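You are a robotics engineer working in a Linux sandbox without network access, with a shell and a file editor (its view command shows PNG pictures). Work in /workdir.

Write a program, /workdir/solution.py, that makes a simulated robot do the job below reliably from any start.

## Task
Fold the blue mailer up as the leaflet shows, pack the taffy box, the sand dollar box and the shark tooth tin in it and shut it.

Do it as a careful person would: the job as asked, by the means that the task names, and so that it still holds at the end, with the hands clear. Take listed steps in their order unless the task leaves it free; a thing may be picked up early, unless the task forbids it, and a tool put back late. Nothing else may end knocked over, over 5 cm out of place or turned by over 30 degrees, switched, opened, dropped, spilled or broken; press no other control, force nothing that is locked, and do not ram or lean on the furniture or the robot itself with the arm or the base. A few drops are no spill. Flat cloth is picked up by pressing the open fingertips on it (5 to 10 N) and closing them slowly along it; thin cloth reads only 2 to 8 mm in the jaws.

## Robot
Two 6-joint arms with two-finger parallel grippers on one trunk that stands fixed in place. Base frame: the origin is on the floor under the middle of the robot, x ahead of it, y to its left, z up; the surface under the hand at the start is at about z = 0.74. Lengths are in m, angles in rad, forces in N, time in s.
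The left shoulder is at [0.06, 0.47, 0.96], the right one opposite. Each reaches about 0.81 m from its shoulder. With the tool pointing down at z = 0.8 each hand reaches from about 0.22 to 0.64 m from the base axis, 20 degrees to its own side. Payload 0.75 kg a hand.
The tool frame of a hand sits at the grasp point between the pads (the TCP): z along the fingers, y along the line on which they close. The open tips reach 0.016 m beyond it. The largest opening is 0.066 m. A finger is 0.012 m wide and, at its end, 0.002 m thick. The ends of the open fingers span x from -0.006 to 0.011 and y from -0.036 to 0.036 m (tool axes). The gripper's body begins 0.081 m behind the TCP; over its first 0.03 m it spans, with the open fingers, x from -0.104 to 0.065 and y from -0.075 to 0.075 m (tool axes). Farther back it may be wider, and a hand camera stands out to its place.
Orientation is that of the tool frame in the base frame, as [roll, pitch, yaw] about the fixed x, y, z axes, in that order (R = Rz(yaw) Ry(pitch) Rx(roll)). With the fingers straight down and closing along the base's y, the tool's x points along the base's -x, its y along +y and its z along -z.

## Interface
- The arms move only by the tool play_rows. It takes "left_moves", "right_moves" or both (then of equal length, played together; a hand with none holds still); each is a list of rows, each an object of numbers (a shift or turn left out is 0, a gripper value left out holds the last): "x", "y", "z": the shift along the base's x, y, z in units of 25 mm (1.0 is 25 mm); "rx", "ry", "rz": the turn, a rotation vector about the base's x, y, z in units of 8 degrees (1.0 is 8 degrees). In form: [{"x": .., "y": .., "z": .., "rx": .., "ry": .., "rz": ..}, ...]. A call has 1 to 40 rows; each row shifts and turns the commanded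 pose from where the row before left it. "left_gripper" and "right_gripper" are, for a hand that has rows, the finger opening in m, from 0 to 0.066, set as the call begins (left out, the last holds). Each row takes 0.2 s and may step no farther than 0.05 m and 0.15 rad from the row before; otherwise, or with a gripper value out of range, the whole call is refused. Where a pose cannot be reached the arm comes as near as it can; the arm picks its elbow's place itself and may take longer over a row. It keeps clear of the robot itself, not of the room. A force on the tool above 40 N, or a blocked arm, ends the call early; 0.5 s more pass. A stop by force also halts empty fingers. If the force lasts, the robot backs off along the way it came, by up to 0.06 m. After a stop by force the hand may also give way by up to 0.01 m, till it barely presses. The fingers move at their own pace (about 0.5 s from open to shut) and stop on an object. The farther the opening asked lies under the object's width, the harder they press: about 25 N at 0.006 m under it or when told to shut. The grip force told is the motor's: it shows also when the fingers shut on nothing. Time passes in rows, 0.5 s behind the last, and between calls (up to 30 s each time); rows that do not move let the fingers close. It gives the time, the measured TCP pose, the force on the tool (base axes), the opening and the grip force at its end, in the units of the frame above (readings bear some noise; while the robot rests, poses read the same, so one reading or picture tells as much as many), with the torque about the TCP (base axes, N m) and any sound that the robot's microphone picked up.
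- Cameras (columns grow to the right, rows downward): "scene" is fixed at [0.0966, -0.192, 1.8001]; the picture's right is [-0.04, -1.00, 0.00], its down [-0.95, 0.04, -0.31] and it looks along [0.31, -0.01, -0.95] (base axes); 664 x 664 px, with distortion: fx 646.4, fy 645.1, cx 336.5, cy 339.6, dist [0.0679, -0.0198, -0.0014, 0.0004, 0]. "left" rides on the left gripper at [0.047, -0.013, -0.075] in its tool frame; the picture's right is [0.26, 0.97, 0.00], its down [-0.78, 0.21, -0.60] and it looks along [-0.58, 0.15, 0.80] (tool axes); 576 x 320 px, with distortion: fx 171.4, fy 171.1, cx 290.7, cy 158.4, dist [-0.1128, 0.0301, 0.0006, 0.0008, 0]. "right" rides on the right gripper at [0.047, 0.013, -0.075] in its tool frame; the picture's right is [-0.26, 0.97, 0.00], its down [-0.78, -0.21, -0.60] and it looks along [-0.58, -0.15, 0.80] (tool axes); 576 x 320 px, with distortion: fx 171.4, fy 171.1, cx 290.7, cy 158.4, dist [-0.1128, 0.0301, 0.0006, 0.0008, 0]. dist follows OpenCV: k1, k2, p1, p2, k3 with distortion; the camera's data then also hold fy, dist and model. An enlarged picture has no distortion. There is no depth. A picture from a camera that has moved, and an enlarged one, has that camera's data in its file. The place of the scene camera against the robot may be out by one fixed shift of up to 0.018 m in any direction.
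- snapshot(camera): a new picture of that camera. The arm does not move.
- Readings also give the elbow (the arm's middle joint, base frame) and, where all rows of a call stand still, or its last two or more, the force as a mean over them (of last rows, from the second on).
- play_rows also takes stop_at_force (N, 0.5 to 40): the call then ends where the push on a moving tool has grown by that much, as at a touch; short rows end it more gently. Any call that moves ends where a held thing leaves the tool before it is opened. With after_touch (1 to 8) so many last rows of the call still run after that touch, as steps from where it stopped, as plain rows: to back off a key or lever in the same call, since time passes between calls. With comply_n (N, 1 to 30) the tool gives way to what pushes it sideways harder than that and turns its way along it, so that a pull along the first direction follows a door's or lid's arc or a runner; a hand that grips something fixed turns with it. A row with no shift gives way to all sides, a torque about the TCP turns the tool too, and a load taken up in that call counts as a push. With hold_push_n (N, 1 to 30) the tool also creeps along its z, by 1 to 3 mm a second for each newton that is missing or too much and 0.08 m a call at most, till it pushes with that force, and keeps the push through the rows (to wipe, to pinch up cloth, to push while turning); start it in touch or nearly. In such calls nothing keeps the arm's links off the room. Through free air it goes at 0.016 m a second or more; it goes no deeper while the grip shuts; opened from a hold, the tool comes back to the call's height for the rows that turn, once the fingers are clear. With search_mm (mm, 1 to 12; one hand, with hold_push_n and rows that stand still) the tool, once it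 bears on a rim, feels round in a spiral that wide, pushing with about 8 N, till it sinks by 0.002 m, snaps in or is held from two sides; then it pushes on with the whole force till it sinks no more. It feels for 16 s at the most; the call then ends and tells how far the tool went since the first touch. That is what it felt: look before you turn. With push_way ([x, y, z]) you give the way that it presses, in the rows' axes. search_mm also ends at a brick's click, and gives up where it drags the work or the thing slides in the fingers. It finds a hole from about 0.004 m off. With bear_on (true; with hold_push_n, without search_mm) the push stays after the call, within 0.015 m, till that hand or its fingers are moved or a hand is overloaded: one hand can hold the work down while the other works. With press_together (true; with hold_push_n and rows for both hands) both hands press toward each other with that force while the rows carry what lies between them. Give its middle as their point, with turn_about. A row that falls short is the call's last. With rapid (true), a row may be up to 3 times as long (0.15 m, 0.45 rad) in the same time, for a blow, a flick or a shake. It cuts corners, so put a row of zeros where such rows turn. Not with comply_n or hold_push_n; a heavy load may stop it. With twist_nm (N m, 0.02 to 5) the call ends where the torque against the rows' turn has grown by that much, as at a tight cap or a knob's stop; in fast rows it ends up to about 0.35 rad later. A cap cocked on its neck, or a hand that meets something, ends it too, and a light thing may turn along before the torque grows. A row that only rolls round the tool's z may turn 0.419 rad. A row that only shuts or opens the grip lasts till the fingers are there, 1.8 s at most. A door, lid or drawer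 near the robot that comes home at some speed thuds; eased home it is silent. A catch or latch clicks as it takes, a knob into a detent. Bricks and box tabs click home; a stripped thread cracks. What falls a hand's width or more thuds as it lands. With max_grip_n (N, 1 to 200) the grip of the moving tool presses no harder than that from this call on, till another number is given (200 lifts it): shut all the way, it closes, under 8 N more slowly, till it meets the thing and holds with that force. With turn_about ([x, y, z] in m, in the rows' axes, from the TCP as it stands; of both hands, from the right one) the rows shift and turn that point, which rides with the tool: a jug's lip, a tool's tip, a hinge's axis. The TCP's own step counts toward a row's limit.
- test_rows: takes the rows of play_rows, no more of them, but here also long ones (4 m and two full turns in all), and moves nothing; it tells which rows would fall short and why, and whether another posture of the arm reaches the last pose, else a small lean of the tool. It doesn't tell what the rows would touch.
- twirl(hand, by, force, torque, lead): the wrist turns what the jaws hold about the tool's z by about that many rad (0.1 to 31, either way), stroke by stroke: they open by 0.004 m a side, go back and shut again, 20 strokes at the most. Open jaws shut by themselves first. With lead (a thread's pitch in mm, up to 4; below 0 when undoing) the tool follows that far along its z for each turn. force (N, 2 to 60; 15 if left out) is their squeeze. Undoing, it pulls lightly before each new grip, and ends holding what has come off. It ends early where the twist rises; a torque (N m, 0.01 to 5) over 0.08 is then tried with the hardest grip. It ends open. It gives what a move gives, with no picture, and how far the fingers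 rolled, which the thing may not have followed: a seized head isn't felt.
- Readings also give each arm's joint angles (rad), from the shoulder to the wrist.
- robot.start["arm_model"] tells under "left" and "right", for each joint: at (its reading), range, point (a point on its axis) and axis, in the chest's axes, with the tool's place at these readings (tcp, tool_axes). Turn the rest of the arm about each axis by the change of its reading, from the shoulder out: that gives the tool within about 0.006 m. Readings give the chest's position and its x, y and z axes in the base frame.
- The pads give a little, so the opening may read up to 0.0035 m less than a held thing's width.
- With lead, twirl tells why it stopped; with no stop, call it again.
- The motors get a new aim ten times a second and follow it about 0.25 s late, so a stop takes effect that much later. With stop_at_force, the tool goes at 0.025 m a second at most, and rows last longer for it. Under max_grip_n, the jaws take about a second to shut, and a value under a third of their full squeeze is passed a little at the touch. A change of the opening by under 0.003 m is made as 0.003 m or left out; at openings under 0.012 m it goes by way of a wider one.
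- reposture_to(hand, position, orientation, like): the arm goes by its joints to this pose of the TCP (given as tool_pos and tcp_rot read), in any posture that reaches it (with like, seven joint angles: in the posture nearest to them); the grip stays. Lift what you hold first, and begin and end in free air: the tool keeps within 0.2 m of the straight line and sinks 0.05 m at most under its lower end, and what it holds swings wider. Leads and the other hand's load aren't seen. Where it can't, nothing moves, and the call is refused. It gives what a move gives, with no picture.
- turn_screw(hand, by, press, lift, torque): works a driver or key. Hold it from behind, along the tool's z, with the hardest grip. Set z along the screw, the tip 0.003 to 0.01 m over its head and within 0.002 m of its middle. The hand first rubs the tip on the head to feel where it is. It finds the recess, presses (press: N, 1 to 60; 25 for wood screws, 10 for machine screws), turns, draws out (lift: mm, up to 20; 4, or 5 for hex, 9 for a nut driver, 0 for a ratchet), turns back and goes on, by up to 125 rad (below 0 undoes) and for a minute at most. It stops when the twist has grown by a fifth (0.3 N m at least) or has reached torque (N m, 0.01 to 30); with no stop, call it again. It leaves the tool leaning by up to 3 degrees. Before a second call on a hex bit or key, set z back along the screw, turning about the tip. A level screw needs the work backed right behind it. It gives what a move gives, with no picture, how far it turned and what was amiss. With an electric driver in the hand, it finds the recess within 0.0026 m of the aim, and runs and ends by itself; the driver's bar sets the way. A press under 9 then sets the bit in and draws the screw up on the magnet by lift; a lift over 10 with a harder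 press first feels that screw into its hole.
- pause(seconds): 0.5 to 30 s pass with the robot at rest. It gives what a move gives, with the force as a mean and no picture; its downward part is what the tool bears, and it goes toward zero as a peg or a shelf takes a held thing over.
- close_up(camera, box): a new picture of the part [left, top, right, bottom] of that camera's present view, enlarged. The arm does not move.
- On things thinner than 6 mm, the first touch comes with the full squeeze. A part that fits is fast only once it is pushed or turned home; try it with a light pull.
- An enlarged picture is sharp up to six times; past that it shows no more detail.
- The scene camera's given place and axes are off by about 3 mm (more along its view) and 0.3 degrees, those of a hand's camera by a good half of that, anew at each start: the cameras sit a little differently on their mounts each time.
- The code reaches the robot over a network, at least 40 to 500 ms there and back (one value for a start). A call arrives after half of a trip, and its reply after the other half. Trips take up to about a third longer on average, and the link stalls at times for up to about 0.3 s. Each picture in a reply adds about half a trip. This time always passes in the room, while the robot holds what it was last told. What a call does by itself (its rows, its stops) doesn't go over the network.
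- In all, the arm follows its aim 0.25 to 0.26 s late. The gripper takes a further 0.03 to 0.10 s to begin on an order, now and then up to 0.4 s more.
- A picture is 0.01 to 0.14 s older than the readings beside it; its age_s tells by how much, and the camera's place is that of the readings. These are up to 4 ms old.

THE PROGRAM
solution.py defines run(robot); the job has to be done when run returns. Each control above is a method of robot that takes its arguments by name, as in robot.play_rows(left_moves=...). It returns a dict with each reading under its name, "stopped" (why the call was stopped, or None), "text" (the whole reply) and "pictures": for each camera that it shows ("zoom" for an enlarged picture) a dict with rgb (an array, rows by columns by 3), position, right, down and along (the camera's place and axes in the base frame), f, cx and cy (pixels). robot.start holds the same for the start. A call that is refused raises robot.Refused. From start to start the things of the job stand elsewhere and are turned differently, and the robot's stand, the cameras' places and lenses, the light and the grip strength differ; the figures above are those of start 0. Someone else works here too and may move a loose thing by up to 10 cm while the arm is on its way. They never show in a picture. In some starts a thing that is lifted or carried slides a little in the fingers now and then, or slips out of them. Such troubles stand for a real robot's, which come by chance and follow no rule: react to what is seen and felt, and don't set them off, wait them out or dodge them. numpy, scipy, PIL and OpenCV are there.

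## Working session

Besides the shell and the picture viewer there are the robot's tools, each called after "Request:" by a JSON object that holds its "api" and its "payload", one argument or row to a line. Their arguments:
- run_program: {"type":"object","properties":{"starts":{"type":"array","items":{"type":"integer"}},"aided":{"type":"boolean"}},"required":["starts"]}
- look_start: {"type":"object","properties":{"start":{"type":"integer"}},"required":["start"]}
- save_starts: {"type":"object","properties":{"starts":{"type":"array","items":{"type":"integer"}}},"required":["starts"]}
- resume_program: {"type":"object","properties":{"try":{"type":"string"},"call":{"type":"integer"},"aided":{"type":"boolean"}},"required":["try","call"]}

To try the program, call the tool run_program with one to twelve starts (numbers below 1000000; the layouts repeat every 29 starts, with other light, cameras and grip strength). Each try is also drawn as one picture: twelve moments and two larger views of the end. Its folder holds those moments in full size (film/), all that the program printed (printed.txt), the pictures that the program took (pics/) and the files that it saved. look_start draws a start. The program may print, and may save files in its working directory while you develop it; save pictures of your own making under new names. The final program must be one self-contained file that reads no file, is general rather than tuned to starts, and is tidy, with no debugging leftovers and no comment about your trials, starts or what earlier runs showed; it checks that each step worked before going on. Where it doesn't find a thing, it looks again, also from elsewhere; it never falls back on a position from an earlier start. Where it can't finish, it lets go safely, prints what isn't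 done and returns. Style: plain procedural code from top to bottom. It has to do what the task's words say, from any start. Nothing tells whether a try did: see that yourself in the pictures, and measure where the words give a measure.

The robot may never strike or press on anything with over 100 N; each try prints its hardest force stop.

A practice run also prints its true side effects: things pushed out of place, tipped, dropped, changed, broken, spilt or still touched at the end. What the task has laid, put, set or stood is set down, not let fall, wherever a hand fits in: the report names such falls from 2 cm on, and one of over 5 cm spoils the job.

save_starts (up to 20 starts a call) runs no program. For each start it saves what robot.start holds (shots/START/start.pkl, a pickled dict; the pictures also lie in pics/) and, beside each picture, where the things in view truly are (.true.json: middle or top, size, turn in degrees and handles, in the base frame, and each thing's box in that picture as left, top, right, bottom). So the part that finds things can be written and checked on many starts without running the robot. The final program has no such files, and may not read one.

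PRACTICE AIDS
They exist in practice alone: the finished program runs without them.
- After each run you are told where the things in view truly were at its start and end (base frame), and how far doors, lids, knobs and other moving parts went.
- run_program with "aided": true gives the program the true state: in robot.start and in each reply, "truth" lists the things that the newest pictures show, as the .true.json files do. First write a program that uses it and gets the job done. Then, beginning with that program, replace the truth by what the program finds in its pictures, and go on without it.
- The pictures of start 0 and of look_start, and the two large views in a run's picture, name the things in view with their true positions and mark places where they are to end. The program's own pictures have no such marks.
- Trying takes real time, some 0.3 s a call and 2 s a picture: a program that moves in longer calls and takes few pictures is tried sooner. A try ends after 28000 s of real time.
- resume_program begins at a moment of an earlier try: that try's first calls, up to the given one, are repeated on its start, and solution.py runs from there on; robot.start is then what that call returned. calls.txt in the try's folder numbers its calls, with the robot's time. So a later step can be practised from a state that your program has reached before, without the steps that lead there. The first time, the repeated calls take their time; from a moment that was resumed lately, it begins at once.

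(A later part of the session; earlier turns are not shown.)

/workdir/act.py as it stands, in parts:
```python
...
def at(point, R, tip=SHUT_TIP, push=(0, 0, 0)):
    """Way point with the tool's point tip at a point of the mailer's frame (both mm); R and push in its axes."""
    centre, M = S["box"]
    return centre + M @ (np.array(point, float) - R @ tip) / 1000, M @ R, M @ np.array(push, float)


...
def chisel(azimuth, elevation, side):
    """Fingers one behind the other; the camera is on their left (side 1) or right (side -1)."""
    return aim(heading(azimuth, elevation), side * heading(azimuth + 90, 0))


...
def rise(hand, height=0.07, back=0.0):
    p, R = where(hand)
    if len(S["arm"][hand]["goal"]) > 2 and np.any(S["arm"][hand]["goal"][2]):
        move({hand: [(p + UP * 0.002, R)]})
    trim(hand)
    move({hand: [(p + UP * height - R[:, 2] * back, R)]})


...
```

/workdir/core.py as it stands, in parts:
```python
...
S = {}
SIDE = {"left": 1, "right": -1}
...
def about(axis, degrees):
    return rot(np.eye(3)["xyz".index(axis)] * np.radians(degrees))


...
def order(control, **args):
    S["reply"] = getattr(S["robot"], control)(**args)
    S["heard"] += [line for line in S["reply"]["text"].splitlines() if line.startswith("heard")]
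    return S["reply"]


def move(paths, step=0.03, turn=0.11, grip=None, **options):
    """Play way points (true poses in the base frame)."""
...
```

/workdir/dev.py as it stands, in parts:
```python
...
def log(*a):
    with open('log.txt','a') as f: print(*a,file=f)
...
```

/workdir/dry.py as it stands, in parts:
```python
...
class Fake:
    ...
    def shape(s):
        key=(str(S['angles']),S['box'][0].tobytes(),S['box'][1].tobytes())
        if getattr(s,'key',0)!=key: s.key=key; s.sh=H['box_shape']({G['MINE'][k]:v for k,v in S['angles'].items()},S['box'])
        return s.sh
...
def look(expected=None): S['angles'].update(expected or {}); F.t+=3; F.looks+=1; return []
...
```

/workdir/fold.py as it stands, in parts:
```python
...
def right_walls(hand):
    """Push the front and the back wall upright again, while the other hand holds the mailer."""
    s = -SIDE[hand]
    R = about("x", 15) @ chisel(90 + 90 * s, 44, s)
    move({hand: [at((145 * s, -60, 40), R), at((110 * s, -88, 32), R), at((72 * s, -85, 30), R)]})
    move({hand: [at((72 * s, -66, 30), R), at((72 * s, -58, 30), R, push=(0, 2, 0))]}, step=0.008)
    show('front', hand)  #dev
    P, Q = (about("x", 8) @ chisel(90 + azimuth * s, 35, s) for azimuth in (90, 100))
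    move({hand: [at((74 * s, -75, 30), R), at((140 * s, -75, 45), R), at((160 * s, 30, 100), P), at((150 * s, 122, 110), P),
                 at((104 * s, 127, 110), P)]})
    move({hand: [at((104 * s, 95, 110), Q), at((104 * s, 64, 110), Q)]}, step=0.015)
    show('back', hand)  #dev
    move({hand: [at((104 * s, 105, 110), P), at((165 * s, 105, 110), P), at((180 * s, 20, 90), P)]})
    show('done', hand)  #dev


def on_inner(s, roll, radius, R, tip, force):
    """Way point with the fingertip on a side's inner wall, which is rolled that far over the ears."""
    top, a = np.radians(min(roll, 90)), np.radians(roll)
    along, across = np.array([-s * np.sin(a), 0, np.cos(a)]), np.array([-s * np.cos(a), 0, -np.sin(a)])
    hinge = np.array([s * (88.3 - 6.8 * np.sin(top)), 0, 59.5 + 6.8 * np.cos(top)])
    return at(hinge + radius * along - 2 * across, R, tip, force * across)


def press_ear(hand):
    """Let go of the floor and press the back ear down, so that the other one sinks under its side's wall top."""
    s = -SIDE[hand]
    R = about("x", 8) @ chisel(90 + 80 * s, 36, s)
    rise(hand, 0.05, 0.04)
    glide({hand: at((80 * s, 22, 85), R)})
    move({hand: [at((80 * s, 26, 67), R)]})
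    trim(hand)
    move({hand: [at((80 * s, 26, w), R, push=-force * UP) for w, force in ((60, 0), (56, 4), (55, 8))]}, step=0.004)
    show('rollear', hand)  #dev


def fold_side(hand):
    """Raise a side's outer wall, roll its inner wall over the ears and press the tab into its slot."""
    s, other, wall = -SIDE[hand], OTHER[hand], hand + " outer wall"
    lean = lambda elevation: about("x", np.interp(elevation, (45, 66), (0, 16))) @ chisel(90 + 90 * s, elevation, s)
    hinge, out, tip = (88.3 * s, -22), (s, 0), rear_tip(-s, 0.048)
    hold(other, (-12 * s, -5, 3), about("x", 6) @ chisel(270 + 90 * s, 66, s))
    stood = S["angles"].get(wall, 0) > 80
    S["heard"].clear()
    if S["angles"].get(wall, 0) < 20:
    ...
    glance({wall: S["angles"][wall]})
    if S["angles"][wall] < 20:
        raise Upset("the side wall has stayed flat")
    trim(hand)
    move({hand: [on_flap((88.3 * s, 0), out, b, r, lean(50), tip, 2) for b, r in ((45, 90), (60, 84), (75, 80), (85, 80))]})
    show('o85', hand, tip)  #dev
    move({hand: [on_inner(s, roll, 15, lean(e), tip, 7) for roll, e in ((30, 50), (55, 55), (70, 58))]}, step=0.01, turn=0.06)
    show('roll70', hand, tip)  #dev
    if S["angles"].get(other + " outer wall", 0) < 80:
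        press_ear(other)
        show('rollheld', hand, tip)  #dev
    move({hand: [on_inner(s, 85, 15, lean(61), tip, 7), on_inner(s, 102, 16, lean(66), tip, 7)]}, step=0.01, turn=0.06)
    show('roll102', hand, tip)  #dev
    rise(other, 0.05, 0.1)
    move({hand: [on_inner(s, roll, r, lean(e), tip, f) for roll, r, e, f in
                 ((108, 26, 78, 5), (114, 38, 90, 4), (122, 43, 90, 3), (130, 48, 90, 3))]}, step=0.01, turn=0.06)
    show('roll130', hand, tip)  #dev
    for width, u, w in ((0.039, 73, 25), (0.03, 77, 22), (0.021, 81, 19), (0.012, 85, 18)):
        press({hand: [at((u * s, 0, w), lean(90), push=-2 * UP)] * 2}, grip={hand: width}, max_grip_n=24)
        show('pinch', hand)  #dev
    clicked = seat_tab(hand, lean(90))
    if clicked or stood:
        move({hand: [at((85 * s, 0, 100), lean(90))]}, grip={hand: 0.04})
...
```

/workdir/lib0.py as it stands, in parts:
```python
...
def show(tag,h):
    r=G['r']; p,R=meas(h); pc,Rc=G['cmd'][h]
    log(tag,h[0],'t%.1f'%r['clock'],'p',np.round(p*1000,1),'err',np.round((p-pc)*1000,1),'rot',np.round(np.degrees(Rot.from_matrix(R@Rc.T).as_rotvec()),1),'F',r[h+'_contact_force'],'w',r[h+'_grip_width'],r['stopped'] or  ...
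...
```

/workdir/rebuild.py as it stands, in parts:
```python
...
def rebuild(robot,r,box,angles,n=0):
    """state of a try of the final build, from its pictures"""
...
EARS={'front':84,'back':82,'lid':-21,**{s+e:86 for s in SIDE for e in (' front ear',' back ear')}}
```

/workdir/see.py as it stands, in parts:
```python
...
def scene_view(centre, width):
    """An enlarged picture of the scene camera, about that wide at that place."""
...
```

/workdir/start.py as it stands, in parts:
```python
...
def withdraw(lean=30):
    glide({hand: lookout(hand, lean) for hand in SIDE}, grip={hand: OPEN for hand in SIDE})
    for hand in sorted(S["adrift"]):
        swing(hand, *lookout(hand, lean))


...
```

View /workdir/m0.png

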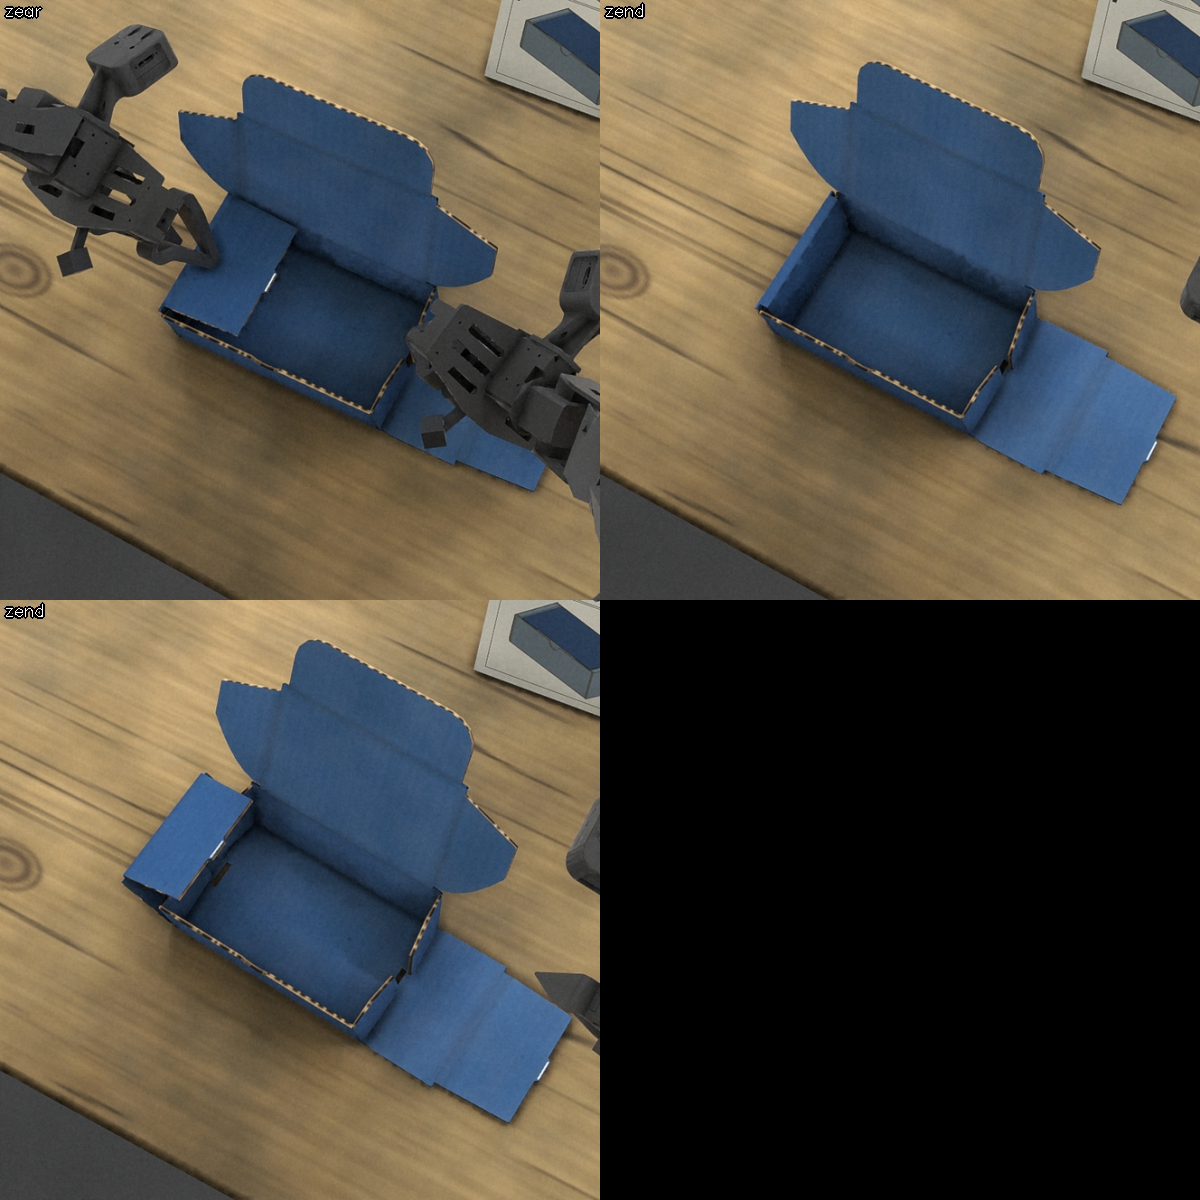

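```bash
cd /workdir && python3 - <<'E'
import cv2
im=cv2.imread('runs/085_start3024/zear.png'); print(im.shape)
h,w=im.shape[:2]
c=im[int(.4*h):int(.85*h),int(.5*w):int(.95*w)]
cv2.imwrite('m1.png',cv2.resize(c,(800,800),interpolation=cv2.INTER_CUBIC))
E
cat see.py | sed -n 1,110p
```

```text
(664, 664, 3)


def mount(hand):
    """Nominal place and axes of a hand's camera in its tool frame."""
    s = SIDE[hand]
    axes = np.array([[0.2560 * s, 0.9667, 0], [-0.7762, 0.2055 * s, -0.5960], [-0.5761, 0.1528 * s, 0.8030]]).T
    return np.array([0.047, -0.0128 * s, -0.0758]), Rotation.from_matrix(axes).as_matrix()


def ramp(values, low, high):
    return np.clip((values - low) / (high - low), 0, 1)


def as_view(name, picture):
    """A picture with its camera's data and its maps of blue against the warm tone of the wood."""
    view = dict(picture, name=name, axes=np.array([picture["right"], picture["down"], picture["along"]]).T)
    red, _, blue = np.moveaxis(picture["rgb"] * np.float32(S["balance"].get(name, 1)), 2, 0)
    view["contrast"], view["tone"] = blue - red, (blue - red) / (blue + red + 30)
    view["card"] = ramp(view["tone"], 0.14, 0.24) - ramp(view["tone"], -0.06, -0.14)
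    if name in SIDE:
        place, axes = mount(name)
        R = Rotation.from_matrix(view["axes"] @ axes.T).as_matrix()
        view["q"] = inverse(name, view["position"] - R @ place, R, near=S["arm"][name]["q"])
    return view


def hand_view(hand):
    return as_view(hand, S["robot"].snapshot(camera=hand)["pictures"][hand])


def scene_view(centre, width):
    """An enlarged picture of the scene camera, about that wide at that place."""
    scene = S["scene"]
    size = np.array(scene["rgb"].shape[1::-1])
    half = min(size.min() / 2 - 1, width / 2 * scene["f"] / np.linalg.norm(centre - scene["position"]))
    middle = np.clip(project(scene, centre), half, size - half)
    box = [int(k) for k in np.r_[middle - half, middle + half]]
    return as_view("scene", S["robot"].close_up(camera="scene", box=box)["pictures"]["zoom"])


def corrected(view, error=None):
    """The view with its camera where the calibration puts it."""
    name = view["name"]
    e = S["error"][name] if error is None else error
    if name == "scene":
        return dict(view, position=view["position"] + e[:3], axes=rot(e[3:]) @ view["axes"])
    p, R = true_pose(name, view["q"], e)
    place, axes = mount(name)
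    return dict(view, position=p + R @ (place + e[12:15]), axes=R @ rot(e[15:]) @ axes)


def project(view, points):
    d = (points - view["position"]) @ view["axes"]
    z = np.maximum(d[..., 2], 0.35 * np.hypot(d[..., 0], d[..., 1]) + 1e-6)
    x, y = d[..., 0] / z, d[..., 1] / z
    k1, k2, p1, p2 = view.get("dist", np.zeros(4))[:4]
    r2 = x * x + y * y
    k = 1 + k1 * r2 + k2 * r2 * r2
    x, y = x * k + 2 * p1 * x * y + p2 * (r2 + 2 * x * x), y * k + p1 * (r2 + 2 * y * y) + 2 * p2 * x * y
    return np.stack([view["f"] * x + view["cx"], view.get("fy", view["f"]) * y + view["cy"]], -1)


def lookup(image, pixels):
    return map_coordinates(image, [pixels[..., 1], pixels[..., 0]], order=1)


def grid(*ranges):
    return np.stack(np.meshgrid(*ranges, indexing="ij"), -1).reshape(-1, len(ranges))


def around(middle, reach, step):
    return middle + step * np.arange(-round(reach / step), round(reach / step) + 1)


def best_place(views, marks, places, yaws):
    """Score, place and yaw at which a thing's marks (a map's name, points on the thing, weights) are all seen best."""
    best = (-np.inf,)
    places = np.c_[places, np.full(len(places), TABLE)]
    for yaw in yaws:
        spots = [(key, places[:, None] + points @ about("z", yaw).T, weights) for key, points, weights in marks]
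        seen = np.array([np.min([(lookup(view[key], project(view, points)) * weights).mean(1)
                                 for key, points, weights in spots], 0) for view in views])
        score = (seen * np.abs(seen)).sum(0)
        top = (score > score.max() - 0.01) & (np.abs(places - places[score.argmax()]).max(1) < 0.03)
        best = max(best, (score.max(), places[top].mean(0), yaw), key=lambda found: found[0])
    return best


def square(centre, reach, step):
    return grid(around(centre[0], reach, step), around(centre[1], reach, step))


def draw_blank():
    """The mailer's panels: the panel each hangs on, the way out from its crease, that crease, its outline (mm)."""
    both = lambda half: half + [(-u, v) for u, v in half]
    panels = {"floor": (None, (0, 1), 0, both([(88.3, -51.5), (88.3, 51.5)])),
              "front": ("floor", (0, -1), 51.5, both([(84.8, -109.5), (84.8, -51.5)])),
              "back": ("floor", (0, 1), 51.5, both([(84.8, 51.5), (84.8, 109.5)])),
              "lid": ("back", (0, 1), 109.5, both([(77, 109.5), (77, 209.1)])),
              "tuck": ("lid", (0, 1), 209.1, both([(72.3, 209.1), (72.3, 239), (70.5, 246.5), (65.7, 254),
                                                   (58, 258.8), (50, 260.3)]))}
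    ear = np.array([(84.8, 54.7), (128, 54.7), (131.8, 58.8), (131.8, 91.2), (107, 105.8), (84.8, 107.3)])
    wing = [(77, 112), (92.5, 116.5), (101.5, 123), (109, 131), (119.5, 145), (125.6, 154.5), (125.6, 185), (77, 202.8)]
    for side in SIDE:
        for name, parent, outline in (
                ("front ear", "front", ear * (1, -1)), ("back ear", "back", ear), ("wing", "lid", wing),
                ("outer wall", "floor", [(88.3, -53), (88.3, 53), (146.3, 53), (146.3, -53)]),
                ("wall top", side + " outer wall", [(146.3, -49.3), (146.3, 49.3), (153.1, 49), (153.1, -49)]),
                ("inner wall", side + " wall top", [(153.1, -49), (153.1, 49), (208.8, 45.5), (208.8, -45.5)])):
            panels[side + " " + name] = (parent, (-SIDE[side], 0), outline[0][0], np.array(outline) * (-SIDE[side], 1))
```

View /workdir/m1.png

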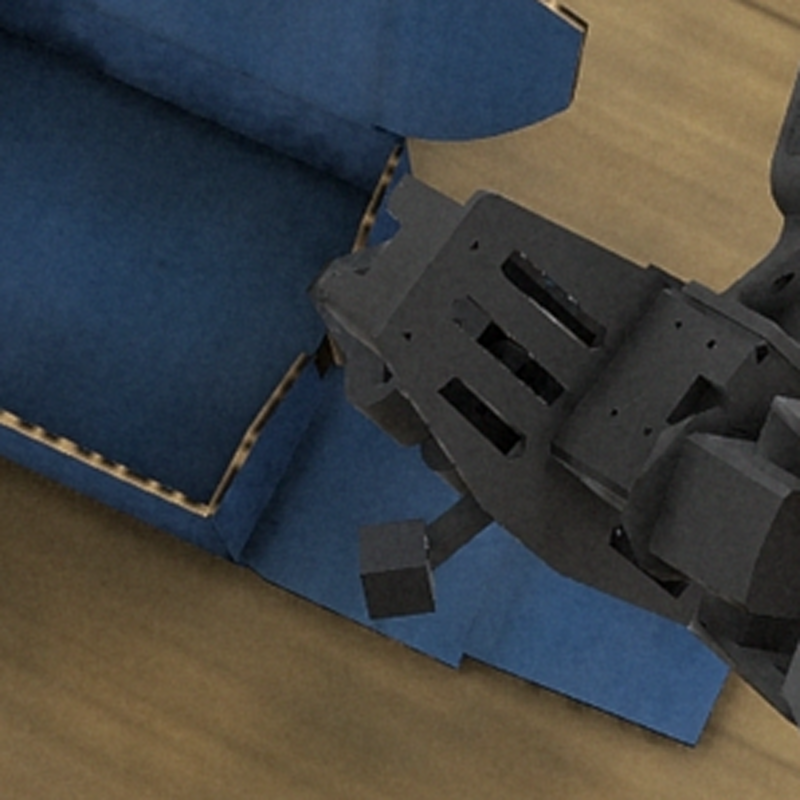

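```bash
cd /workdir && cat find.py && sed -n 111,330p see.py | grep -n "^def " ; cat t39.py t38.py | head -60
```

```text
TAFFY, SAND, TIN = "taffy box", "sand dollar box", "shark tooth tin"
ITEMS = {TAFFY: np.array([0.110, 0.045]), SAND: np.array([0.052, 0.052]), TIN: np.array([0.053, 0.053])}
THICK = 0.016
REGION = grid(around(0.47, 0.32, 0.008), around(0, 0.6, 0.008))
SURFACE = np.c_[REGION, np.full(len(REGION), TABLE)]


def white_balance(views):
    """The gains that take a camera's colour cast out, so that the blank has its usual blue in these views."""
    red, blue = np.hstack([[lookup(view["rgb"][..., k], project(view, SURFACE)) + 1.0 for k in (0, 2)] for view in views])
    card = blue - red > max(10, 0.6 * np.percentile(blue - red, 99.5))
    gain = np.sqrt(np.median(blue[card] / red[card]) / 2) if card.sum() > 100 else 1
    return gain, 1, 1 / gain


def coloured(view):
    """The corrected view with maps of the items' colours, which are judged against that of the wood."""
    view = corrected(view)
    colour = np.log(cv2.GaussianBlur(view["rgb"], (0, 0), 0.7).astype(np.float32) + 5)
    pixels = project(view, SURFACE)
    pixels = pixels[lookup(view["tone"], pixels) < -0.13].astype(int)
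    wood = np.median(colour[pixels[:, 1], pixels[:, 0]], 0) if len(pixels) > 20 else np.log([185, 155, 110])
    red, light, blue = np.moveaxis(colour - wood, 2, 0)
    glare = ramp(colour, np.log(245), np.log(256))
    red, blue = red - light + 0.15 * glare[..., 0], blue - light + 0.15 * glare[..., 2]
    view["yellow"] = ramp(0.3 * np.minimum(light, 0) - blue, 0.08, 0.2) * ramp(red, -0.16, -0.1)
    view["pink"] = ramp(blue, 0.2, 0.32) * ramp(red, -0.1, -0.03) * ramp(light, -0.9, -0.6)
    view["cream"] = ramp(colour[..., 1] - min(wood[1], np.log(195)), 0.1, 0.25) * ramp(blue, 0.06, 0.14)
    view["slate"] = ramp(blue, 0.15, 0.28) * ramp(red, -0.08, -0.16) * ramp(light, 0.3, 0.1)
    view["solid"] = np.maximum(view["yellow"], ramp(blue, 0.1, 0.3))
    view["wood"] = (1 - view["yellow"]) * ramp(blue, 0.2, 0.12) * ramp(red, -0.12, -0.07)
    return view


def bare_table(views):
    """Map over the region of where the views show the hue of the wood around the flat blank, unlike the ground's."""
    rim = placed(panel_poses(S["box"], {}), EDGES[0], EDGES[1] + 0.02 * EDGES[2])
    votes, voters = np.zeros(len(REGION)), 0.2
    for view in views:
        red, green, _ = np.moveaxis(cv2.GaussianBlur(view["rgb"], (0, 0), 1.5) + 5.0, 2, 0)
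        hue, warm = np.log(red / green), 1.0 * (view["card"] < -0.9) * (red < 255)
        beside, pixels = project(view, rim), project(view, SURFACE)
        wood = lookup(hue, beside)[lookup(warm, beside) > 0.9]
        if len(wood) > 20:
            votes = votes + lookup(warm, pixels) * ramp(np.abs(lookup(hue, pixels) - np.median(wood)), 0.06, 0.035)
            voters = voters + lookup(warm, pixels)
    bare = ramp(votes / voters, 0.3, 0.6)
    for name, (place, _) in S["items"].items():
        bare[np.linalg.norm(SURFACE - place, axis=1) < ITEMS[name].max() / 2 + 0.025] = 1
    return bare.reshape(len(np.unique(REGION[:, 0])), -1)


def ring(radius, height, corners=False):
    angles = np.radians(np.arange(0, 360, 15))
    points = np.c_[np.cos(angles), np.sin(angles)]
    if corners:
        points /= np.abs(points).max(1, keepdims=True)
    return np.c_[points * radius, np.full(len(points), height)]


def item_marks(name, base=0):
    """The marks of an item's top."""
    marks = [({TAFFY: "pink", SAND: "cream", TIN: "yellow"}[name], ring(0.014, base + THICK), 1)]
    return marks + [("slate", ring(0.0255, base + THICK), 1.3)] * (name == SAND)


def find_item(name, views, places):
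    """Place and yaw of an item that lies on the table at one of these places, or None."""
    half, corners = ITEMS[name] / 2, name != TIN
    for _ in range(3):
        marks = item_marks(name) + [("wood", ring(np.linalg.norm(half) + 0.01, THICK / 2), 1.1)]
        score, place, _ = best_place(views, marks, places, [0])
        if score < 0.3:
            return None
        places = places[np.linalg.norm(places - place[:2], axis=1) > 0.04]
        yaws = {TAFFY: range(0, 180, 10), SAND: range(0, 90, 10), TIN: [0]}[name]
        for reach, step, margin in ((half[0] - 0.01, 0.004, 0.005), (0.004, 0.001, 0.002)):
            points = np.concatenate([ring(half + side * margin, height, corners)
                                     for side in (-1, 1) for height in (0, THICK)])
            marks = [("pink" if name == TAFFY else "solid", points, np.repeat([2, -2], len(points) // 2))]
            score, place, yaw = best_place(views, marks, square(place, reach, step), yaws)
            yaws = around(yaw, 8 * corners, 2)
        if score > 0.1:
            return place, yaw
    return None
8:def within(hull, points):
12:def sample_blank():
29:def panel_poses(box, angles):
39:def turned(poses, panel, vectors):
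43:def placed(poses, panel, points):
47:def covered(poses, eye, rays, names=PANELS):
58:def match_outline(view, poses, reach):
90:def settle(model, spread, reaches):
109:def shifted(box, x):
113:def yaw_of(R):
117:def search_mailer(views, angles, centre, reach, yaws):
126:def calibrate(views, reaches):
138:def blue_under(views, poses, flap, others):
151:def scan_hinge(views, box, angles, name, expected):
162:def fit_mailer(views, box, expected, changed, loose):
181:def loose_hinges():
189:def look(expected=None):
import glob,re
for f in sorted(glob.glob('runs/0[5-9]*/log.txt')):
    A={}; out=[]; step=''
    for l in open(f):
        if l.startswith('STEP'): step=l
        if 'LOOK' in l: continue
        for k,v in re.findall(r'(\w+)=(-?\d+)',l): A[k]=int(v)
        t=l.split()[0] if l.split() else ''
        if 'back wall' in step and t in ('over','held'):
            m=re.search(r'tip \[([^\]]*)\] d \[([^\]]*)\] F \[([^\]]*)\] w\d+ box\((\S+) (\S+) y(\S+)\) (t\d+)?',l)
            if m and 'B' in A: out.append('%s (%s) d(%s) F(%s) bv%s %s B%d E%d'%(l.split()[1],*[' '.join(x.split()[1:]) for x in m.groups()[:3]],m[5],m[7] or '',A['B'],A.get('lBE',0)))
    if out: print(f[5:-8].replace('_start',' '),' | '.join(out))
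import glob,re
for f in sorted(glob.glob('runs/0[5-9]*/log.txt')):
    A={}; out=[]; step=''
    for l in open(f):
        if l.startswith('STEP'): step=l
        if 'LOOK' in l:
            continue
        for k,v in re.findall(r'(\w+)=(-?\d+)',l): A[k]=int(v)
        t=l.split()[0] if l.split() else ''
        if t=='held' and 'front' in step: out.append('Fmax%s'%A.get('F'))
        if t=='held' and 'back' in step: out.append('Bmax%s'%A.get('B'))
        if t=='hold' and 'ears' in step: out.append('(%s %s)'%(A.get('F'),A.get('B')))
        if t=='hold' and 'side' in step: out.append('| F%s B%s'%(A.get('F'),A.get('B')))
        if t=='roll102': s=l.split()[1]; out.append('T%s'%A.get(s+'T'))
    if any(o.startswith('T') and o!='TNone' for o in out): print(f[5:-8].replace('_start',' '),' '.join(out))
```

```bash
cd /workdir && sed -n '/^def loose_hinges/,$p' see.py; cat lid.py
```

```text
def loose_hinges():
    """The creased hinges that nothing holds in place yet."""
    standing = [side for side in SIDE if S["angles"].get(side + " inner wall", 0) > 70]
    parts = " front ear", " back ear", " outer wall", " wall top", " inner wall"
    held = [side + part for side in standing for part in parts]
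    return [name for name in S["angles"] if name not in held + ["front", "back"] * bool(standing)]


def look(expected=None):
    """Measure the mailer's pose and its hinges; those that are expected to have changed are sought widely."""
    wait(0.5)
    pictures = [hand_view(hand) for hand in SIDE] + [scene_view(S["box"][0] + S["box"][1] @ (0, 0.05, 0.05), 0.55)]
    keep('look', pictures, expected=expected)  #dev
    views, loose = [corrected(view) for view in pictures], loose_hinges()
    box, angles, changed = S["box"], dict(S["angles"], **(expected or {})), list(expected or {})
    S["box"], S["angles"], misfit, blue = fit_mailer(views, box, angles, changed, loose)
    fits = [misfit, blue]  #dev
    if misfit > 0.04:
        moved = search_mailer(views, angles, box[0], 0.15, around(yaw_of(box[1]), 60, 15))
        moved = fit_mailer(views, moved, angles, changed, loose)
        fits += moved[2:]  #dev
        if moved[2] < misfit and moved[3] > blue + 15:
            S["box"], S["angles"] = moved[:2]
    report(box, fits, changed, loose)  #dev
    return pictures


LID_HINGE = np.array([0, 52.5, 59.5])


def spoke(degrees):
    """Direction in the mailer's frame, counted from backward over upward to forward."""
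    return np.array([0, np.cos(np.radians(degrees)), np.sin(np.radians(degrees))])


def lid_angle():
    return S["angles"]["back"] + S["angles"]["lid"]


def hold_floor(hand):
    s = SIDE[hand]
    hold(hand, (20 * s, -8, 3), about("x", 8) @ chisel(90 - 90 * s, 70, s), 0.085)


def crease_tuck(hand):
    """Pinch the tuck flap from the side and roll it over."""
    s = -SIDE[hand]

    def pose(u, tilt, tuck, force=0):
        lid = lid_angle() + tilt
        point = LID_HINGE + 99.6 * spoke(lid) + 22 * spoke(lid + tuck) + [u * s, 0, 0]
        return at(point, aim((-s, 0, 0), spoke(lid + tuck)), push=-force * spoke(lid + 90))

    hold_floor(OTHER[hand])
    glide({hand: pose(150, 0, S["angles"].get("tuck", 0))}, grip={hand: 0.05})
    glance({"lid": S["angles"]["lid"], "tuck": S["angles"].get("tuck", 0)})
    tuck = S["angles"]["tuck"]
    move({hand: [pose(80, 0, tuck)]})
    trim(hand)
    move({hand: [pose(59, 0, tuck)]}, step=0.01)
    jaws(hand, 0)
    show('pinched', hand)  #dev
    move({hand: [pose(59, min(b / 4, 4), b, min(b / 8, 2)) for b in np.linspace(tuck, 120, 13)]})
    show('rolled', hand)  #dev
    wait(2)
    move({hand: [pose(59, 2, b) for b in range(110, 59, -10)]})
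    jaws(hand, 0.02)
    move({hand: [pose(150, 2, 60)]})
    show('off', hand)  #dev
    rise(OTHER[hand], 0.11)
    withdraw()
    return confirm({"lid": -22, "tuck": 60}, {"tuck": 40})


def fold_wing(hand):
    """Push a wing of the lid far over, from behind."""
    s = -SIDE[hand]
    u = np.array([s, 0, 0])

    def pose(wing, force, tilt, d=33):
        w, normal = np.radians(wing), spoke(lid_angle() + tilt + 90)
        along, across = np.cos(w) * u + np.sin(w) * normal, np.cos(w) * normal - np.sin(w) * u
        R = about("x", 10) @ chisel(90 + 90 * s + s * np.interp(wing, (0, 90, 165), (15, 0, -20)), 28, -s)
        point = LID_HINGE + 77 * u + 39 * spoke(lid_angle() + tilt) + d * along - (2 + 4 * abs(np.cos(w))) * across
        return at(point, R, push=force * across)

    hold_floor(OTHER[hand])
    glide({hand: pose(-16, 0, -5, 90)}, grip={hand: 0})
    move({hand: [pose(-25, 0, 0, 40)]})
    trim(hand)
    move({hand: [pose(*a) for a in ((0, 1, 0), (18, 5, 10), (40, 5, 9), (65, 5, 6), (90, 5, 1), (110, 5, -5), (130, 5, -12),
                                    (150, 6, -18), (160, 5, -20))]}, step=0.008)
    show('wing', hand)  #dev
    wait(3)
    move({hand: [pose(*a) for a in ((145, 3, -15), (120, 1, -8), (95, 0, -3), (70, 0, 0), (50, 0, 0, 70))]}, step=0.02)
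    show('off', hand)  #dev
    rise(OTHER[hand], 0.11)
    withdraw()
    return confirm({"lid": -25, hand + " wing": 96}, {hand + " wing": 80})


def hold_wall(hand):
    """Press on a side wall with one fingertip; the other lies against its outer face."""
    s = -SIDE[hand]
    R, tip = about("x", 8) @ chisel(90 + 90 * s, 35, s), (3, s * 6, 15.5)
    pose = lambda u, w, force=0: at((u * s, 0, w), R, tip, (-0.08 * force * s, 0, -force))
    S["holder"] = hand
    glide({hand: pose(125, 110)}, grip={hand: 0.012})
    glance()
    move({hand: [pose(100, 68)]})
    trim(hand)
    move({hand: [pose(91, 67), pose(82, 67)] + [pose(82, 61, force) for force in (0, 3, 7, 12, 18)]}, step=0.004)
    show('holding', hand, tip)  #dev
    if tip_at(hand, tip)[2] < 52:
        raise Upset("the finger has missed the wall")


def push_lid(hand, end):
    """Push the lid over to that angle, keep it there a while and follow it back."""
    s, start = -SIDE[hand], lid_angle()
    lean = lambda b: about("x", np.interp(b, (60, 150), (-25, 5))) \
        @ chisel(90 + 90 * s, np.interp(b, (60, 150), (32, 72)), s)
    pose = lambda b, force: at(LID_HINGE + np.interp(b, (60, 130), (92, 85)) * spoke(b)
                               - np.interp(b, (60, 130), (12, 3)) * spoke(b + 90), lean(b), push=force * spoke(b + 90))
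    p, R, _ = pose(start - 10, 0)
    glide({hand: (p - np.interp(start, (60, 130), (0.1, 0.03)) * R[:, 2], R)}, grip={hand: 0})
    move({hand: [(p, R)]})
    move({hand: [pose(b, np.interp(b, (175, 183), (3, 8))) for b in np.linspace(start, end, 12)]}, step=0.012)
    show('lid', hand)  #dev
    wait(5)
    move({hand: [pose(b, 0) for b in np.linspace(160, max(100, start - 15), 5)]}, step=0.02)
    show('up', hand)  #dev
    rise(hand, 0.03, np.interp(start, (60, 130), (0.1, 0.03)))


def tuck_in(hand):
    """Bend the tuck flap in with the lower finger, and lower it behind the front wall."""
    s, lid, tuck = SIDE[hand], lid_angle(), S["angles"]["tuck"]
    R, tip = chisel(90 - 12 * s, 68, -s), rear_tip(-s, 0.057)

    def pose(lid, tuck, force=0, drag=0):
        along, across = spoke(lid + tuck), spoke(lid + tuck + 90)
        point = LID_HINGE + (25 * s, 0, 0) + 99.6 * spoke(lid) + 37 * along - 2 * across
        return at(point, R, tip, force * across - drag * along)

    glide({hand: pose(lid - 16, tuck)}, grip={hand: 0.057})
    move({hand: [pose(lid - 6, tuck)]})
    trim(hand)
    for a in ((lid + 2, tuck, 0.5), (135, 76, 3, 1), (138, 90, 5, 1), (141, 103, 6.5), (143, 116, 7.5), (150, 116, 7, -1),
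              (157, 114, 6, -2)):
        move({hand: [pose(*a)]}, step=0.012)
        show('tuck%d/%d' % a[:2], hand, tip)  #dev
    move({hand: [pose(158, 104), at((25 * s, -62, 72), R, tip), at((25 * s, -70, 120), R, tip)]}, step=0.012)
    show('off', hand, tip)  #dev


def shut():
    """Shut the lid once with its tuck flap outside, which sets its crease; then tuck the flap in and press it home."""
    hold_wall("right")
    if lid_angle() < 125:
        push_lid("left", 175)
        glance({"lid": 51, "tuck": 56})
    if lid_angle() > 115 and S["angles"]["tuck"] < 85:
        tuck_in("left")
        look({"lid": 66, "tuck": 102})
    if lid_angle() > 140 and S["angles"]["tuck"] > 80:
        push_lid("left", 184)
    jaws("right", 0.019)
    rise("right", 0.05, 0.05)
    withdraw()
    wait(10)
    return confirm({"lid": 91, "tuck": 89}, {"lid": 84, "tuck": 76})
```

```bash
cd /workdir && python3 t39.py | cut -c1-230; python3 t38.py | cut -c1-150
```

```text
053 0 l (10 32) d(1 1) F(18 25) bv1  B146 E-21 | l (7 27) d(-3 -5) F(4 15) bv1  B153 E-52
053 219 l (10 30) d(0 -2) F(18 23) bv-0  B146 E-22 | l (7 27) d(-2 -5) F(8 16) bv-1  B150 E-42
053 9 l (11 32) d(2 0) F(21 25) bv-0  B144 E-18 | l (8 27) d(-1 -5) F(8 15) bv-1  B151 E-45
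054 15 l (9 34) d(0 2) F(18 23) bv-0  B144 E-17 | l (7 30) d(-2 -2) F(6 16) bv-0  B150 E-39
054 27 l (11 33) d(2 1) F(19 24) bv-1  B144 E-17 | l (8 28) d(-1 -4) F(8 16) bv-1  B150 E-41
054 28 r (11 31) d(2 -1) F(20 24) bv-0  B144 E-18 | r (9 27) d(-1 -5) F(9 16) bv-0  B150 E-42
055 10 l (10 34) d(-2 -1) F(14 17) bv-8  B139 E-6 | l (5 29) d(-3 -3) F(9 17) bv-8  B147 E-29
055 12 l (10 35) d(-2 -1) F(11 16) bv-8  B139 E-7 | l (6 30) d(-3 -1) F(7 17) bv-8  B144 E-28
055 15 l (12 35) d(0 -1) F(14 18) bv-2  B141 E-10 | l (7 29) d(-1 -2) F(6 17) bv-2  B150 E-39
055 18 l (11 35) d(-1 0) F(15 18) bv-2  B141 E-10 | l (7 29) d(-2 -2) F(8 16) bv-2  B150 E-40
055 2 l (11 35) d(-1 0) F(15 17) bv-5  B140 E-8 | l (6 29) d(-2 -2) F(8 16) bv-5  B149 E-36
055 21 l (11 35) d(-1 0) F(12 16) bv-4  B139 E-7 | l (6 30) d(-2 -1) F(7 16) bv-4  B146 E-29
055 24 l (11 33) d(-1 -3) F(16 19) bv-3  B142 E-13 | l (7 27) d(-2 -4) F(8 16) bv-3  B150 E-42
055 3 l (12 34) d(0 -1) F(14 17) bv-6  B138 E-5 | l (7 29) d(-1 -3) F(12 18) bv-7  B147 E-29
055 5 l (13 35) d(1 0) F(16 18) bv-1  B141 E-10 | l (8 29) d(0 -2) F(8 16) bv-1  B150 E-40
058 1016 l (11 33) d(-1 -2) F(13 18) bv-2  B142 E-13 | l (6 26) d(-2 -5) F(8 15) bv-2  B152 E-48
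058 1019 l (12 34) d(0 -2) F(15 18) bv-5  B139 E-6 | l (7 29) d(-1 -2) F(10 16) bv-5  B147 E-28
058 1021 l (11 33) d(-1 -2) F(14 18) bv-3  B141 E-12 | l (7 28) d(-2 -3) F(7 16) bv-3  B147 E-36
058 1022 l (13 33) d(1 -2) F(14 17) bv-4  B140 E-10 | l (8 27) d(-1 -4) F(8 16) bv-4  B150 E-39
058 1023 l (10 35) d(-2 -1) F(11 16) bv-6  B139 E-7 | l (6 30) d(-3 -2) F(7 17) bv-6  B147 E-28
058 1026 l (9 35) d(-3 -1) F(13 18) bv-5  B140 E-8 | l (6 30) d(-3 -1) F(6 16) bv-6  B144 E-28
058 1028 l (10 34) d(-2 -1) F(10 18) bv-8  B138 E-5 | l (6 30) d(-2 -2) F(7 16) bv-8  B143 E-24
058 1029 l (12 35) d(0 -1) F(13 17) bv-3  B140 E-9 | l (7 29) d(-1 -3) F(8 16) bv-4  B146 E-35
058 1031 l (12 34) d(0 -1) F(16 17) bv-1  B141 E-10 | l (8 28) d(-1 -3) F(9 15) bv-1  B149 E-38
058 1032 l (11 35) d(-1 0) F(15 18) bv-4  B140 E-9 | l (7 30) d(-2 -1) F(9 16) bv-4  B145 E-30 | l (11 32) d(-1 -4) F(15 17) bv-2  B145 E-24 | l (6 25) d(-2 -6) F(9 15) bv-2  B154 E-56 | l (10 29) d(-2 -6) F(13 13) bv-1  B149 E-39
058 1034 l (11 35) d(-1 -1) F(12 18) bv-4  B140 E-10 | l (7 29) d(-2 -2) F(7 18) bv-4  B147 E-34
058 1040 l (11 34) d(-1 -1) F(13 17) bv-2  B142 E-12 | l (7 27) d(-2 -4) F(7 15) bv-2  B151 E-44
066 3002 l (11 34) d(-1 -1) F(12 16) bv-5  B139 E-8 | l (7 29) d(-2 -2) F(7 17) bv-5  B147 E-28
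066 3005 l (12 35) d(0 -1) F(15 18) bv-2  B140 E-9 | l (7 29) d(-1 -2) F(8 16) bv-2  B149 E-37
066 3008 l (11 34) d(-1 -1) F(14 18) bv-3  B141 E-11 | l (7 28) d(-2 -3) F(8 16) bv-3  B150 E-39
076 3023 l (11 35) d(-2 -1) F(15 17) bv-4  B140 E-9 | l (6 28) d(-3 -3) F(9 15) bv-5  B149 E-38
076 3024 l (13 35) d(1 -1) F(15 17) bv-3  B139 E-6 | l (9 29) d(0 -2) F(8 18) bv-3  B145 E-29
053 0 Fmax150 Bmax153 (72 86) (89 88) | F89 B88 T89 | F89 B88 T100
053 219 Fmax147 Bmax150 (70 81) (87 86) | F88 B86 T96 | F88 B86 T99
053 9 Fmax145 Bmax151 (69 86) (86 86) | F86 B87 T96 | F86 B87 T98
054 15 Fmax148 Bmax150 (70 82) (88 85) | F88 B86 T95 | F88 B89 T100
054 27 Fmax147 Bmax150 (70 84) (87 86) | F87 B86 T89 | F87 B88 T98
054 28 Fmax148 Bmax150 (70 85) (88 86) | F88 B86 T94 | F88 B86 T99
055 10 Fmax147 Bmax147 (70 83) (87 84) | F88 B84 T86 | F88 B88 T96
055 12 Fmax148 Bmax144 (71 83) (88 84) | F88 B84 T89 | F88 B88 T94
055 15 Fmax148 Bmax150 (71 85) (88 86) | F88 B86 T93 | F88 B86 T100
055 18 Fmax148 Bmax150 (70 85) (88 86) | F88 B86 T97 | F88 B86 T78 | F88 B86 T99
055 2 Fmax147 Bmax149 (70 85) (88 86) | F88 B86 T96 | F88 B86 T93
055 21 Fmax149 Bmax146 (71 83) (89 84) | F89 B85 T86 | F89 B88 T99
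055 24 Fmax151 Bmax150 (72 82) (90 86) | F90 B86 T98 | F90 B86 T98
055 3 Fmax149 Bmax147 (71 80) (89 84) | F89 B84 T91 | F89 B88 T100
055 5 Fmax150 Bmax150 (71 85) (89 86) | F89 B86 T97 | F89 B86 T98
058 1016 FmaxNone Fmax148 Bmax152 (70 84) (88 88) | F88 B88 T92 | F88 B88 T98
058 1019 Fmax147 Bmax147 (70 81) (87 84) | F87 B85 T90 | F87 B88 T99
058 1021 Fmax149 Bmax147 (71 82) (88 86) | F89 B86 T97 | F89 B88 T98
058 1022 Fmax150 Bmax150 (71 85) (89 86) | F89 B86 T96 | F89 B86 T95
058 1023 Fmax146 Bmax147 (70 83) (87 84) | F87 B84 T94 | F87 B88 T99
058 1026 Fmax147 Bmax144 (70 83) (87 84) | F88 B84 T92 | F88 B87 T98
058 1028 Fmax148 Bmax143 (70 79) (88 83) | F88 B83 T86 | F88 B88 T99 | F88 B88 T93 | F88 B88 T93 | F88 B88 T93 | F88 B88 T93
058 1029 Fmax147 Bmax146 (70 84) (88 85) | F88 B86 T90 | F88 B88 T98
058 1031 Fmax148 Bmax149 (70 82) (88 86) | F88 B86 T91 | F88 B86 T96
058 1034 Fmax148 Bmax147 (71 84) (88 85) | F88 B86 T98 | F88 B88 T90
058 1040 Fmax147 Bmax151 (70 86) (88 87) | F88 B87 T96 | F88 B87 T99
066 3002 Fmax148 Bmax147 (70 83) (88 84) | F88 B84 T91 | F88 B88 T100
066 3005 Fmax147 Bmax149 (70 84) (87 85) | F88 B86 T90 | F88 B87 T98
066 3008 Fmax150 Bmax150 (71 85) (89 86) | F89 B86 T97 | F89 B86 T98
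072 3008 (None None) (89 86) | F89 B81 T77 | F89 B88 T98
073 3008 (71 None) (89 86) | F89 B86 T98 | F89 B86 T98
076 3023 Fmax147 Bmax149 (70 81) (88 86) | F88 B86 T94 | F88 B86 T98
076 3024 Fmax147 Bmax145 (70 84) (87 84) | F87 B85 T93 | F87 B88 T98
077 3023 T89
081 3024 T62
082 3024 T74
083 3024 T75
084 3024 T64
085 3024 T85
086 3024 T62
```

```bash
cd /workdir && python3 - <<'E'
import re
s=open('fold.py').read()
a=s.index('def press_ear(hand):'); b=s.index('def fold_side(hand):')
s=s[:a]+s[b:]
old=s[s.index('    P, Q = (about("x", 8) @ chisel(90 + azimuth * s, 35, s)'):s.index('def on_inner(')]
new='''    move({hand: [at((74 * s, -75, 30), R), at((140 * s, -75, 45), R)]})
    move({hand: prop_lid(hand, s, 64)})
    show('done', hand)  #dev


def prop_lid(hand, side, v):
    """Go round a wing and push it forward to there, which rights the back wall; returns the way back."""
    s = -SIDE[hand]
    P, Q = (about("x", 8) @ chisel(90 + azimuth * s, 35, side) for azimuth in (90, 100))
    move({hand: [at((160 * s, 30, 100), P), at((150 * s, 122, 110), P), at((104 * s, 127, 110), P)]})
    move({hand: [at((104 * s, 95, 110), Q), at((104 * s, v, 110), Q)]}, step=0.015)
    show('rollprop', hand)  #dev
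    return [at((104 * s, 105, 110), P), at((165 * s, 105, 110), P), at((180 * s, 20, 90), P)]


'''
s=s.replace(old,new)
old=s[s.index('    if S["angles"].get(other + " outer wall", 0) < 80:'):s.index('    move({hand: [on_inner(s, roll, r, lean(e), tip, f) for roll, r, e, f in')]
new='''    leaning = S["angles"]["back"] < 86
    if leaning:
        rise(other, 0.05, 0.1)
        way_back = prop_lid(other, s, 69)
        show('rollheld', hand, tip)  #dev
    move({hand: [on_inner(s, 85, 15, lean(61), tip, 7), on_inner(s, 102, 16, lean(66), tip, 7)]}, step=0.01, turn=0.06)
    show('roll102', hand, tip)  #dev
    if leaning:
        move({other: way_back})
    else:
        rise(other, 0.05, 0.1)
'''
s=s.replace(old,new)
open('fold.py','w').write(s)
E
cat > e37.py <<'E'
def variant():
    n=int(open('/workdir/var.txt').read()); open('/workdir/var.txt','w').write(str(n+1)); return n
def snap(tag):
    v=scene_view(S['box'][0]+(0,0,.05),.5); cv2.imwrite('z%s.png'%tag,v['rgb'][:,:,::-1])
def run(robot):
    global prop_lid
    n=variant(); log('VAR',n); real=prop_lid
    def prop_lid(*a):
        r=real(*a); snap('prop'); return r
    rebuild(robot,'075_start3024',(.386,0,-90),EARS,320)
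    withdraw(); look(dict(EARS))
    order('play_rows',left_moves=[{'z':.06}])
    try: log(fold_side('left'))
    except Upset as e: log('UPSET',e)
    snap('end')
E
cat dry.py
```

```text
# dry run of solution.py on an ideal robot: reports joint limits, reach, hand-to-hand gaps.  usage: python3 dry.py layout
import sys,os,pickle,glob,json,traceback,numpy as np
os.makedirs('/tmp/dry',exist_ok=True); src=open('/workdir/solution.py').read(); geo=open('/workdir/geo.py').read(); os.chdir('/tmp/dry'); open('log.txt','w').close()
G={'DRY':1}; exec(src,G); H=dict(G); exec(geo,H); S=G['S']; SIDE=G['SIDE']
from scipy.spatial.transform import Rotation
lay=int(sys.argv[1]); start=pickle.load(open(f'/workdir/shots/{lay}/start.pkl','rb')); T={}
for f in glob.glob(f'/workdir/shots/{lay}/pics/*.true.json'):
    d=json.load(open(f)); d=d if isinstance(d,list) else d.get('things',d)
    for x in d: T[x['name']]=x
STOP=sys.argv[2] if len(sys.argv)>2 else None
LF=pickle.load(open('/workdir/leaf.pkl','rb'))[int(os.environ.get('LEAF',21))]
LEAF=H['placed']({'leaf':H['_dense'](np.array([(u,v,w) for u in(-.21,.21) for v,w in((-.0965,0),(.04,.265),(.0965,0))]))},np.array([*LF['centre'][:2],.74]),G['about']('z',LF['yaw']))
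class Fake:
    Refused=RuntimeError
    def __init__(s): s.start=start; s.t=0; s.n=0; s.q=None; s.looks=0
    def init(s):
        s.cmd={h:S['arm'][h]['command'] for h in SIDE}; s.q={h:S['arm'][h]['q'].copy() for h in SIDE}; s.base={k:v for k,v in start.items() if k!='pictures'}; s.w={h:.066 for h in SIDE}
    def reply(s):
        r=dict(s.base,stopped=None,text='heard: click' if any(f.name=='seat_tab' for f in traceback.extract_stack()) else '')
        for h,sg in SIDE.items():
            p,R=G['forward'](h,s.q[h]); q=s.q[h].copy(); q[[0,3,5]]*=-sg
            r[h+'_tool_pos']=p; r[h+'_tcp_rot']=Rotation.from_matrix(R).as_euler('xyz'); r[h+'_joint angles']=np.insert(q,2,0); r[h+'_grip_width']=s.w[h]
        return r
    def check(s,bad,hs,free):
        for h in hs:
            q=s.q[h]; p,R=s.cmd[h]; d=np.linalg.norm(p-.2*R[:,2]-G['shoulder'](h))
            for i in range(6):
                if not [-3.05,-1.81,0.035,-3.05,-1.83,-3.05][i]+.1<q[i]<[3.05,1.22,3.10,3.05,2.19,3.05][i]-.1: bad[h[0]+' q%d'%(i+1)]=int(np.degrees(q[i]))
            if abs(q[4])<.2: bad[h[0]+' q5~0']=int(np.degrees(q[4]))
            if d>.592: bad[h[0]+' reach']=round(d,3)
            w=p-.2*R[:,2]
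            if w[0]<.21 and abs(w[1])<.3: bad[h[0]+' wristx']=round(w[0],3)
        P={h:G['true_pose'](h,s.q[h]+G['lag'](h,s.q[h],np.zeros(6))) for h in SIDE}; sh={h:H['placed'](H['hand_shape'](h,s.w[h]),*P[h]) for h in P}
        if np.linalg.norm(P['left'][0]-P['right'][0])<.3:
            g=H['gap'](*sh.values())
            if g[0]*1e3<bad.get('gap',(8,))[0]: bad['gap']=(int(g[0]*1e3),g[1])
        for h in hs:
            X=np.concatenate([x for n,(x,e) in sh[h].items() if n[0]!='f'])
            if X[:,2].min()<.748: bad[h[0]+' low']=int((X[:,2].min()-.74)*1e3)
            X=np.concatenate([x for n,(x,e) in sh[h].items()]); E=LEAF['leaf'][1]; g=(X@E[:,:3].T+E[:,3]).max(1).min()*1e3
            if g<bad.get(h[0]+' leaf',15): bad[h[0]+' leaf']=int(g)
            if 'box' in S and (free or S['angles']):
                g=H['gap']({k:v for k,v in sh[h].items() if free or k[0]!='f'},s.shape())
                if g[0]*1e3<bad.get(h[0]+' box',(6 if free else 0,))[0]: bad[h[0]+' box']=(int(g[0]*1e3),g[1])
    def shape(s):
        key=(str(S['angles']),S['box'][0].tobytes(),S['box'][1].tobytes())
        if getattr(s,'key',0)!=key: s.key=key; s.sh=H['box_shape']({G['MINE'][k]:v for k,v in S['angles'].items()},S['box'])
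        return s.sh
    def play_rows(s,**k):
        if s.q is None: s.init()
        st=[f for f in traceback.extract_stack() if f.name not in('<module>','play_rows','g','order','move','<lambda>','insist','<listcomp>')]; free=st[-1].name in('glide','rise')
        hs=[h for h in SIDE if h+'_moves' in k]; bad={}; n=len(k[hs[0]+'_moves']); s.t+=.2*n+.9; s.n+=1
        for h in hs:
            s.w[h]=k.get(h+'_gripper',s.w[h])
            if k.get('max_grip_n')==9: s.w[h]=.048
        for i in range(n):
            for h in hs:
                r=k[h+'_moves'][i]; p,R=s.cmd[h]; s.cmd[h]=p+.025*np.array([r.get(a,0) for a in 'xyz']),G['rot'](np.radians(8)*np.array([r.get('r'+a,0) for a in 'xyz']))@R
                s.q[h]=G['inverse'](h,*s.cmd[h],near=s.q[h])
            if i%2==0 or i==n-1: s.check(bad,hs,free and (i>1 or st[-1].name=='glide'))
        for h in hs: s.q[h]=s.q[h]+G['lag'](h,s.q[h],np.zeros(6))
        if bad: print(s.n,' '.join(f.name+':'+str(f.lineno) for f in st[-3:]),bad)
        return s.reply()
    def reposture_to(s,hand,position,orientation,like):
        if s.q is None: s.init()
        s.cmd[hand]=np.array(position),Rotation.from_euler('xyz',orientation).as_matrix(); s.q[hand]=G['inverse'](hand,*s.cmd[hand]); s.t+=3; return s.reply()
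    def pause(s,seconds): s.t+=seconds+.3; return s.reply()
F=Fake()
def look(expected=None): S['angles'].update(expected or {}); F.t+=3; F.looks+=1; return []
def find_all():
    G['withdraw'](); m=T['blue mailer']; S['box']=np.array([*m['centre'][:2],.74]),G['about']('z',m['yaw']); S['gauge']=0
    D={'taffy box':(.5,.25),'sand dollar box':(.5,-.3),'shark tooth tin':(.4,-.33)}
    for n in G['ITEMS']: t=T.get(n,{'centre':D[n]}); S['items'][n]=np.array([*t['centre'][:2],.74]),t.get('yaw',0)
    S['table']=np.ones((81,151)); return True
ins=G['insist']
def insist(what,*a):
    if STOP and STOP in what: raise SystemExit
    print('--',what,'t=%.0f'%F.t); ins(what,*a)
pp=G['parking_place']
def parking_place(*a): p=pp(*a); print('   park',a,p[0].round(3)); return p
G.update(seen_inside=lambda *a:True,look=look,find_all=find_all,look_closely=lambda *a:True,give=lambda *a:np.zeros(6),insist=insist,parking_place=parking_place)
G['run'](F); print('dry: calls',F.n,'looks',F.looks,'time %.0f'%F.t)
```

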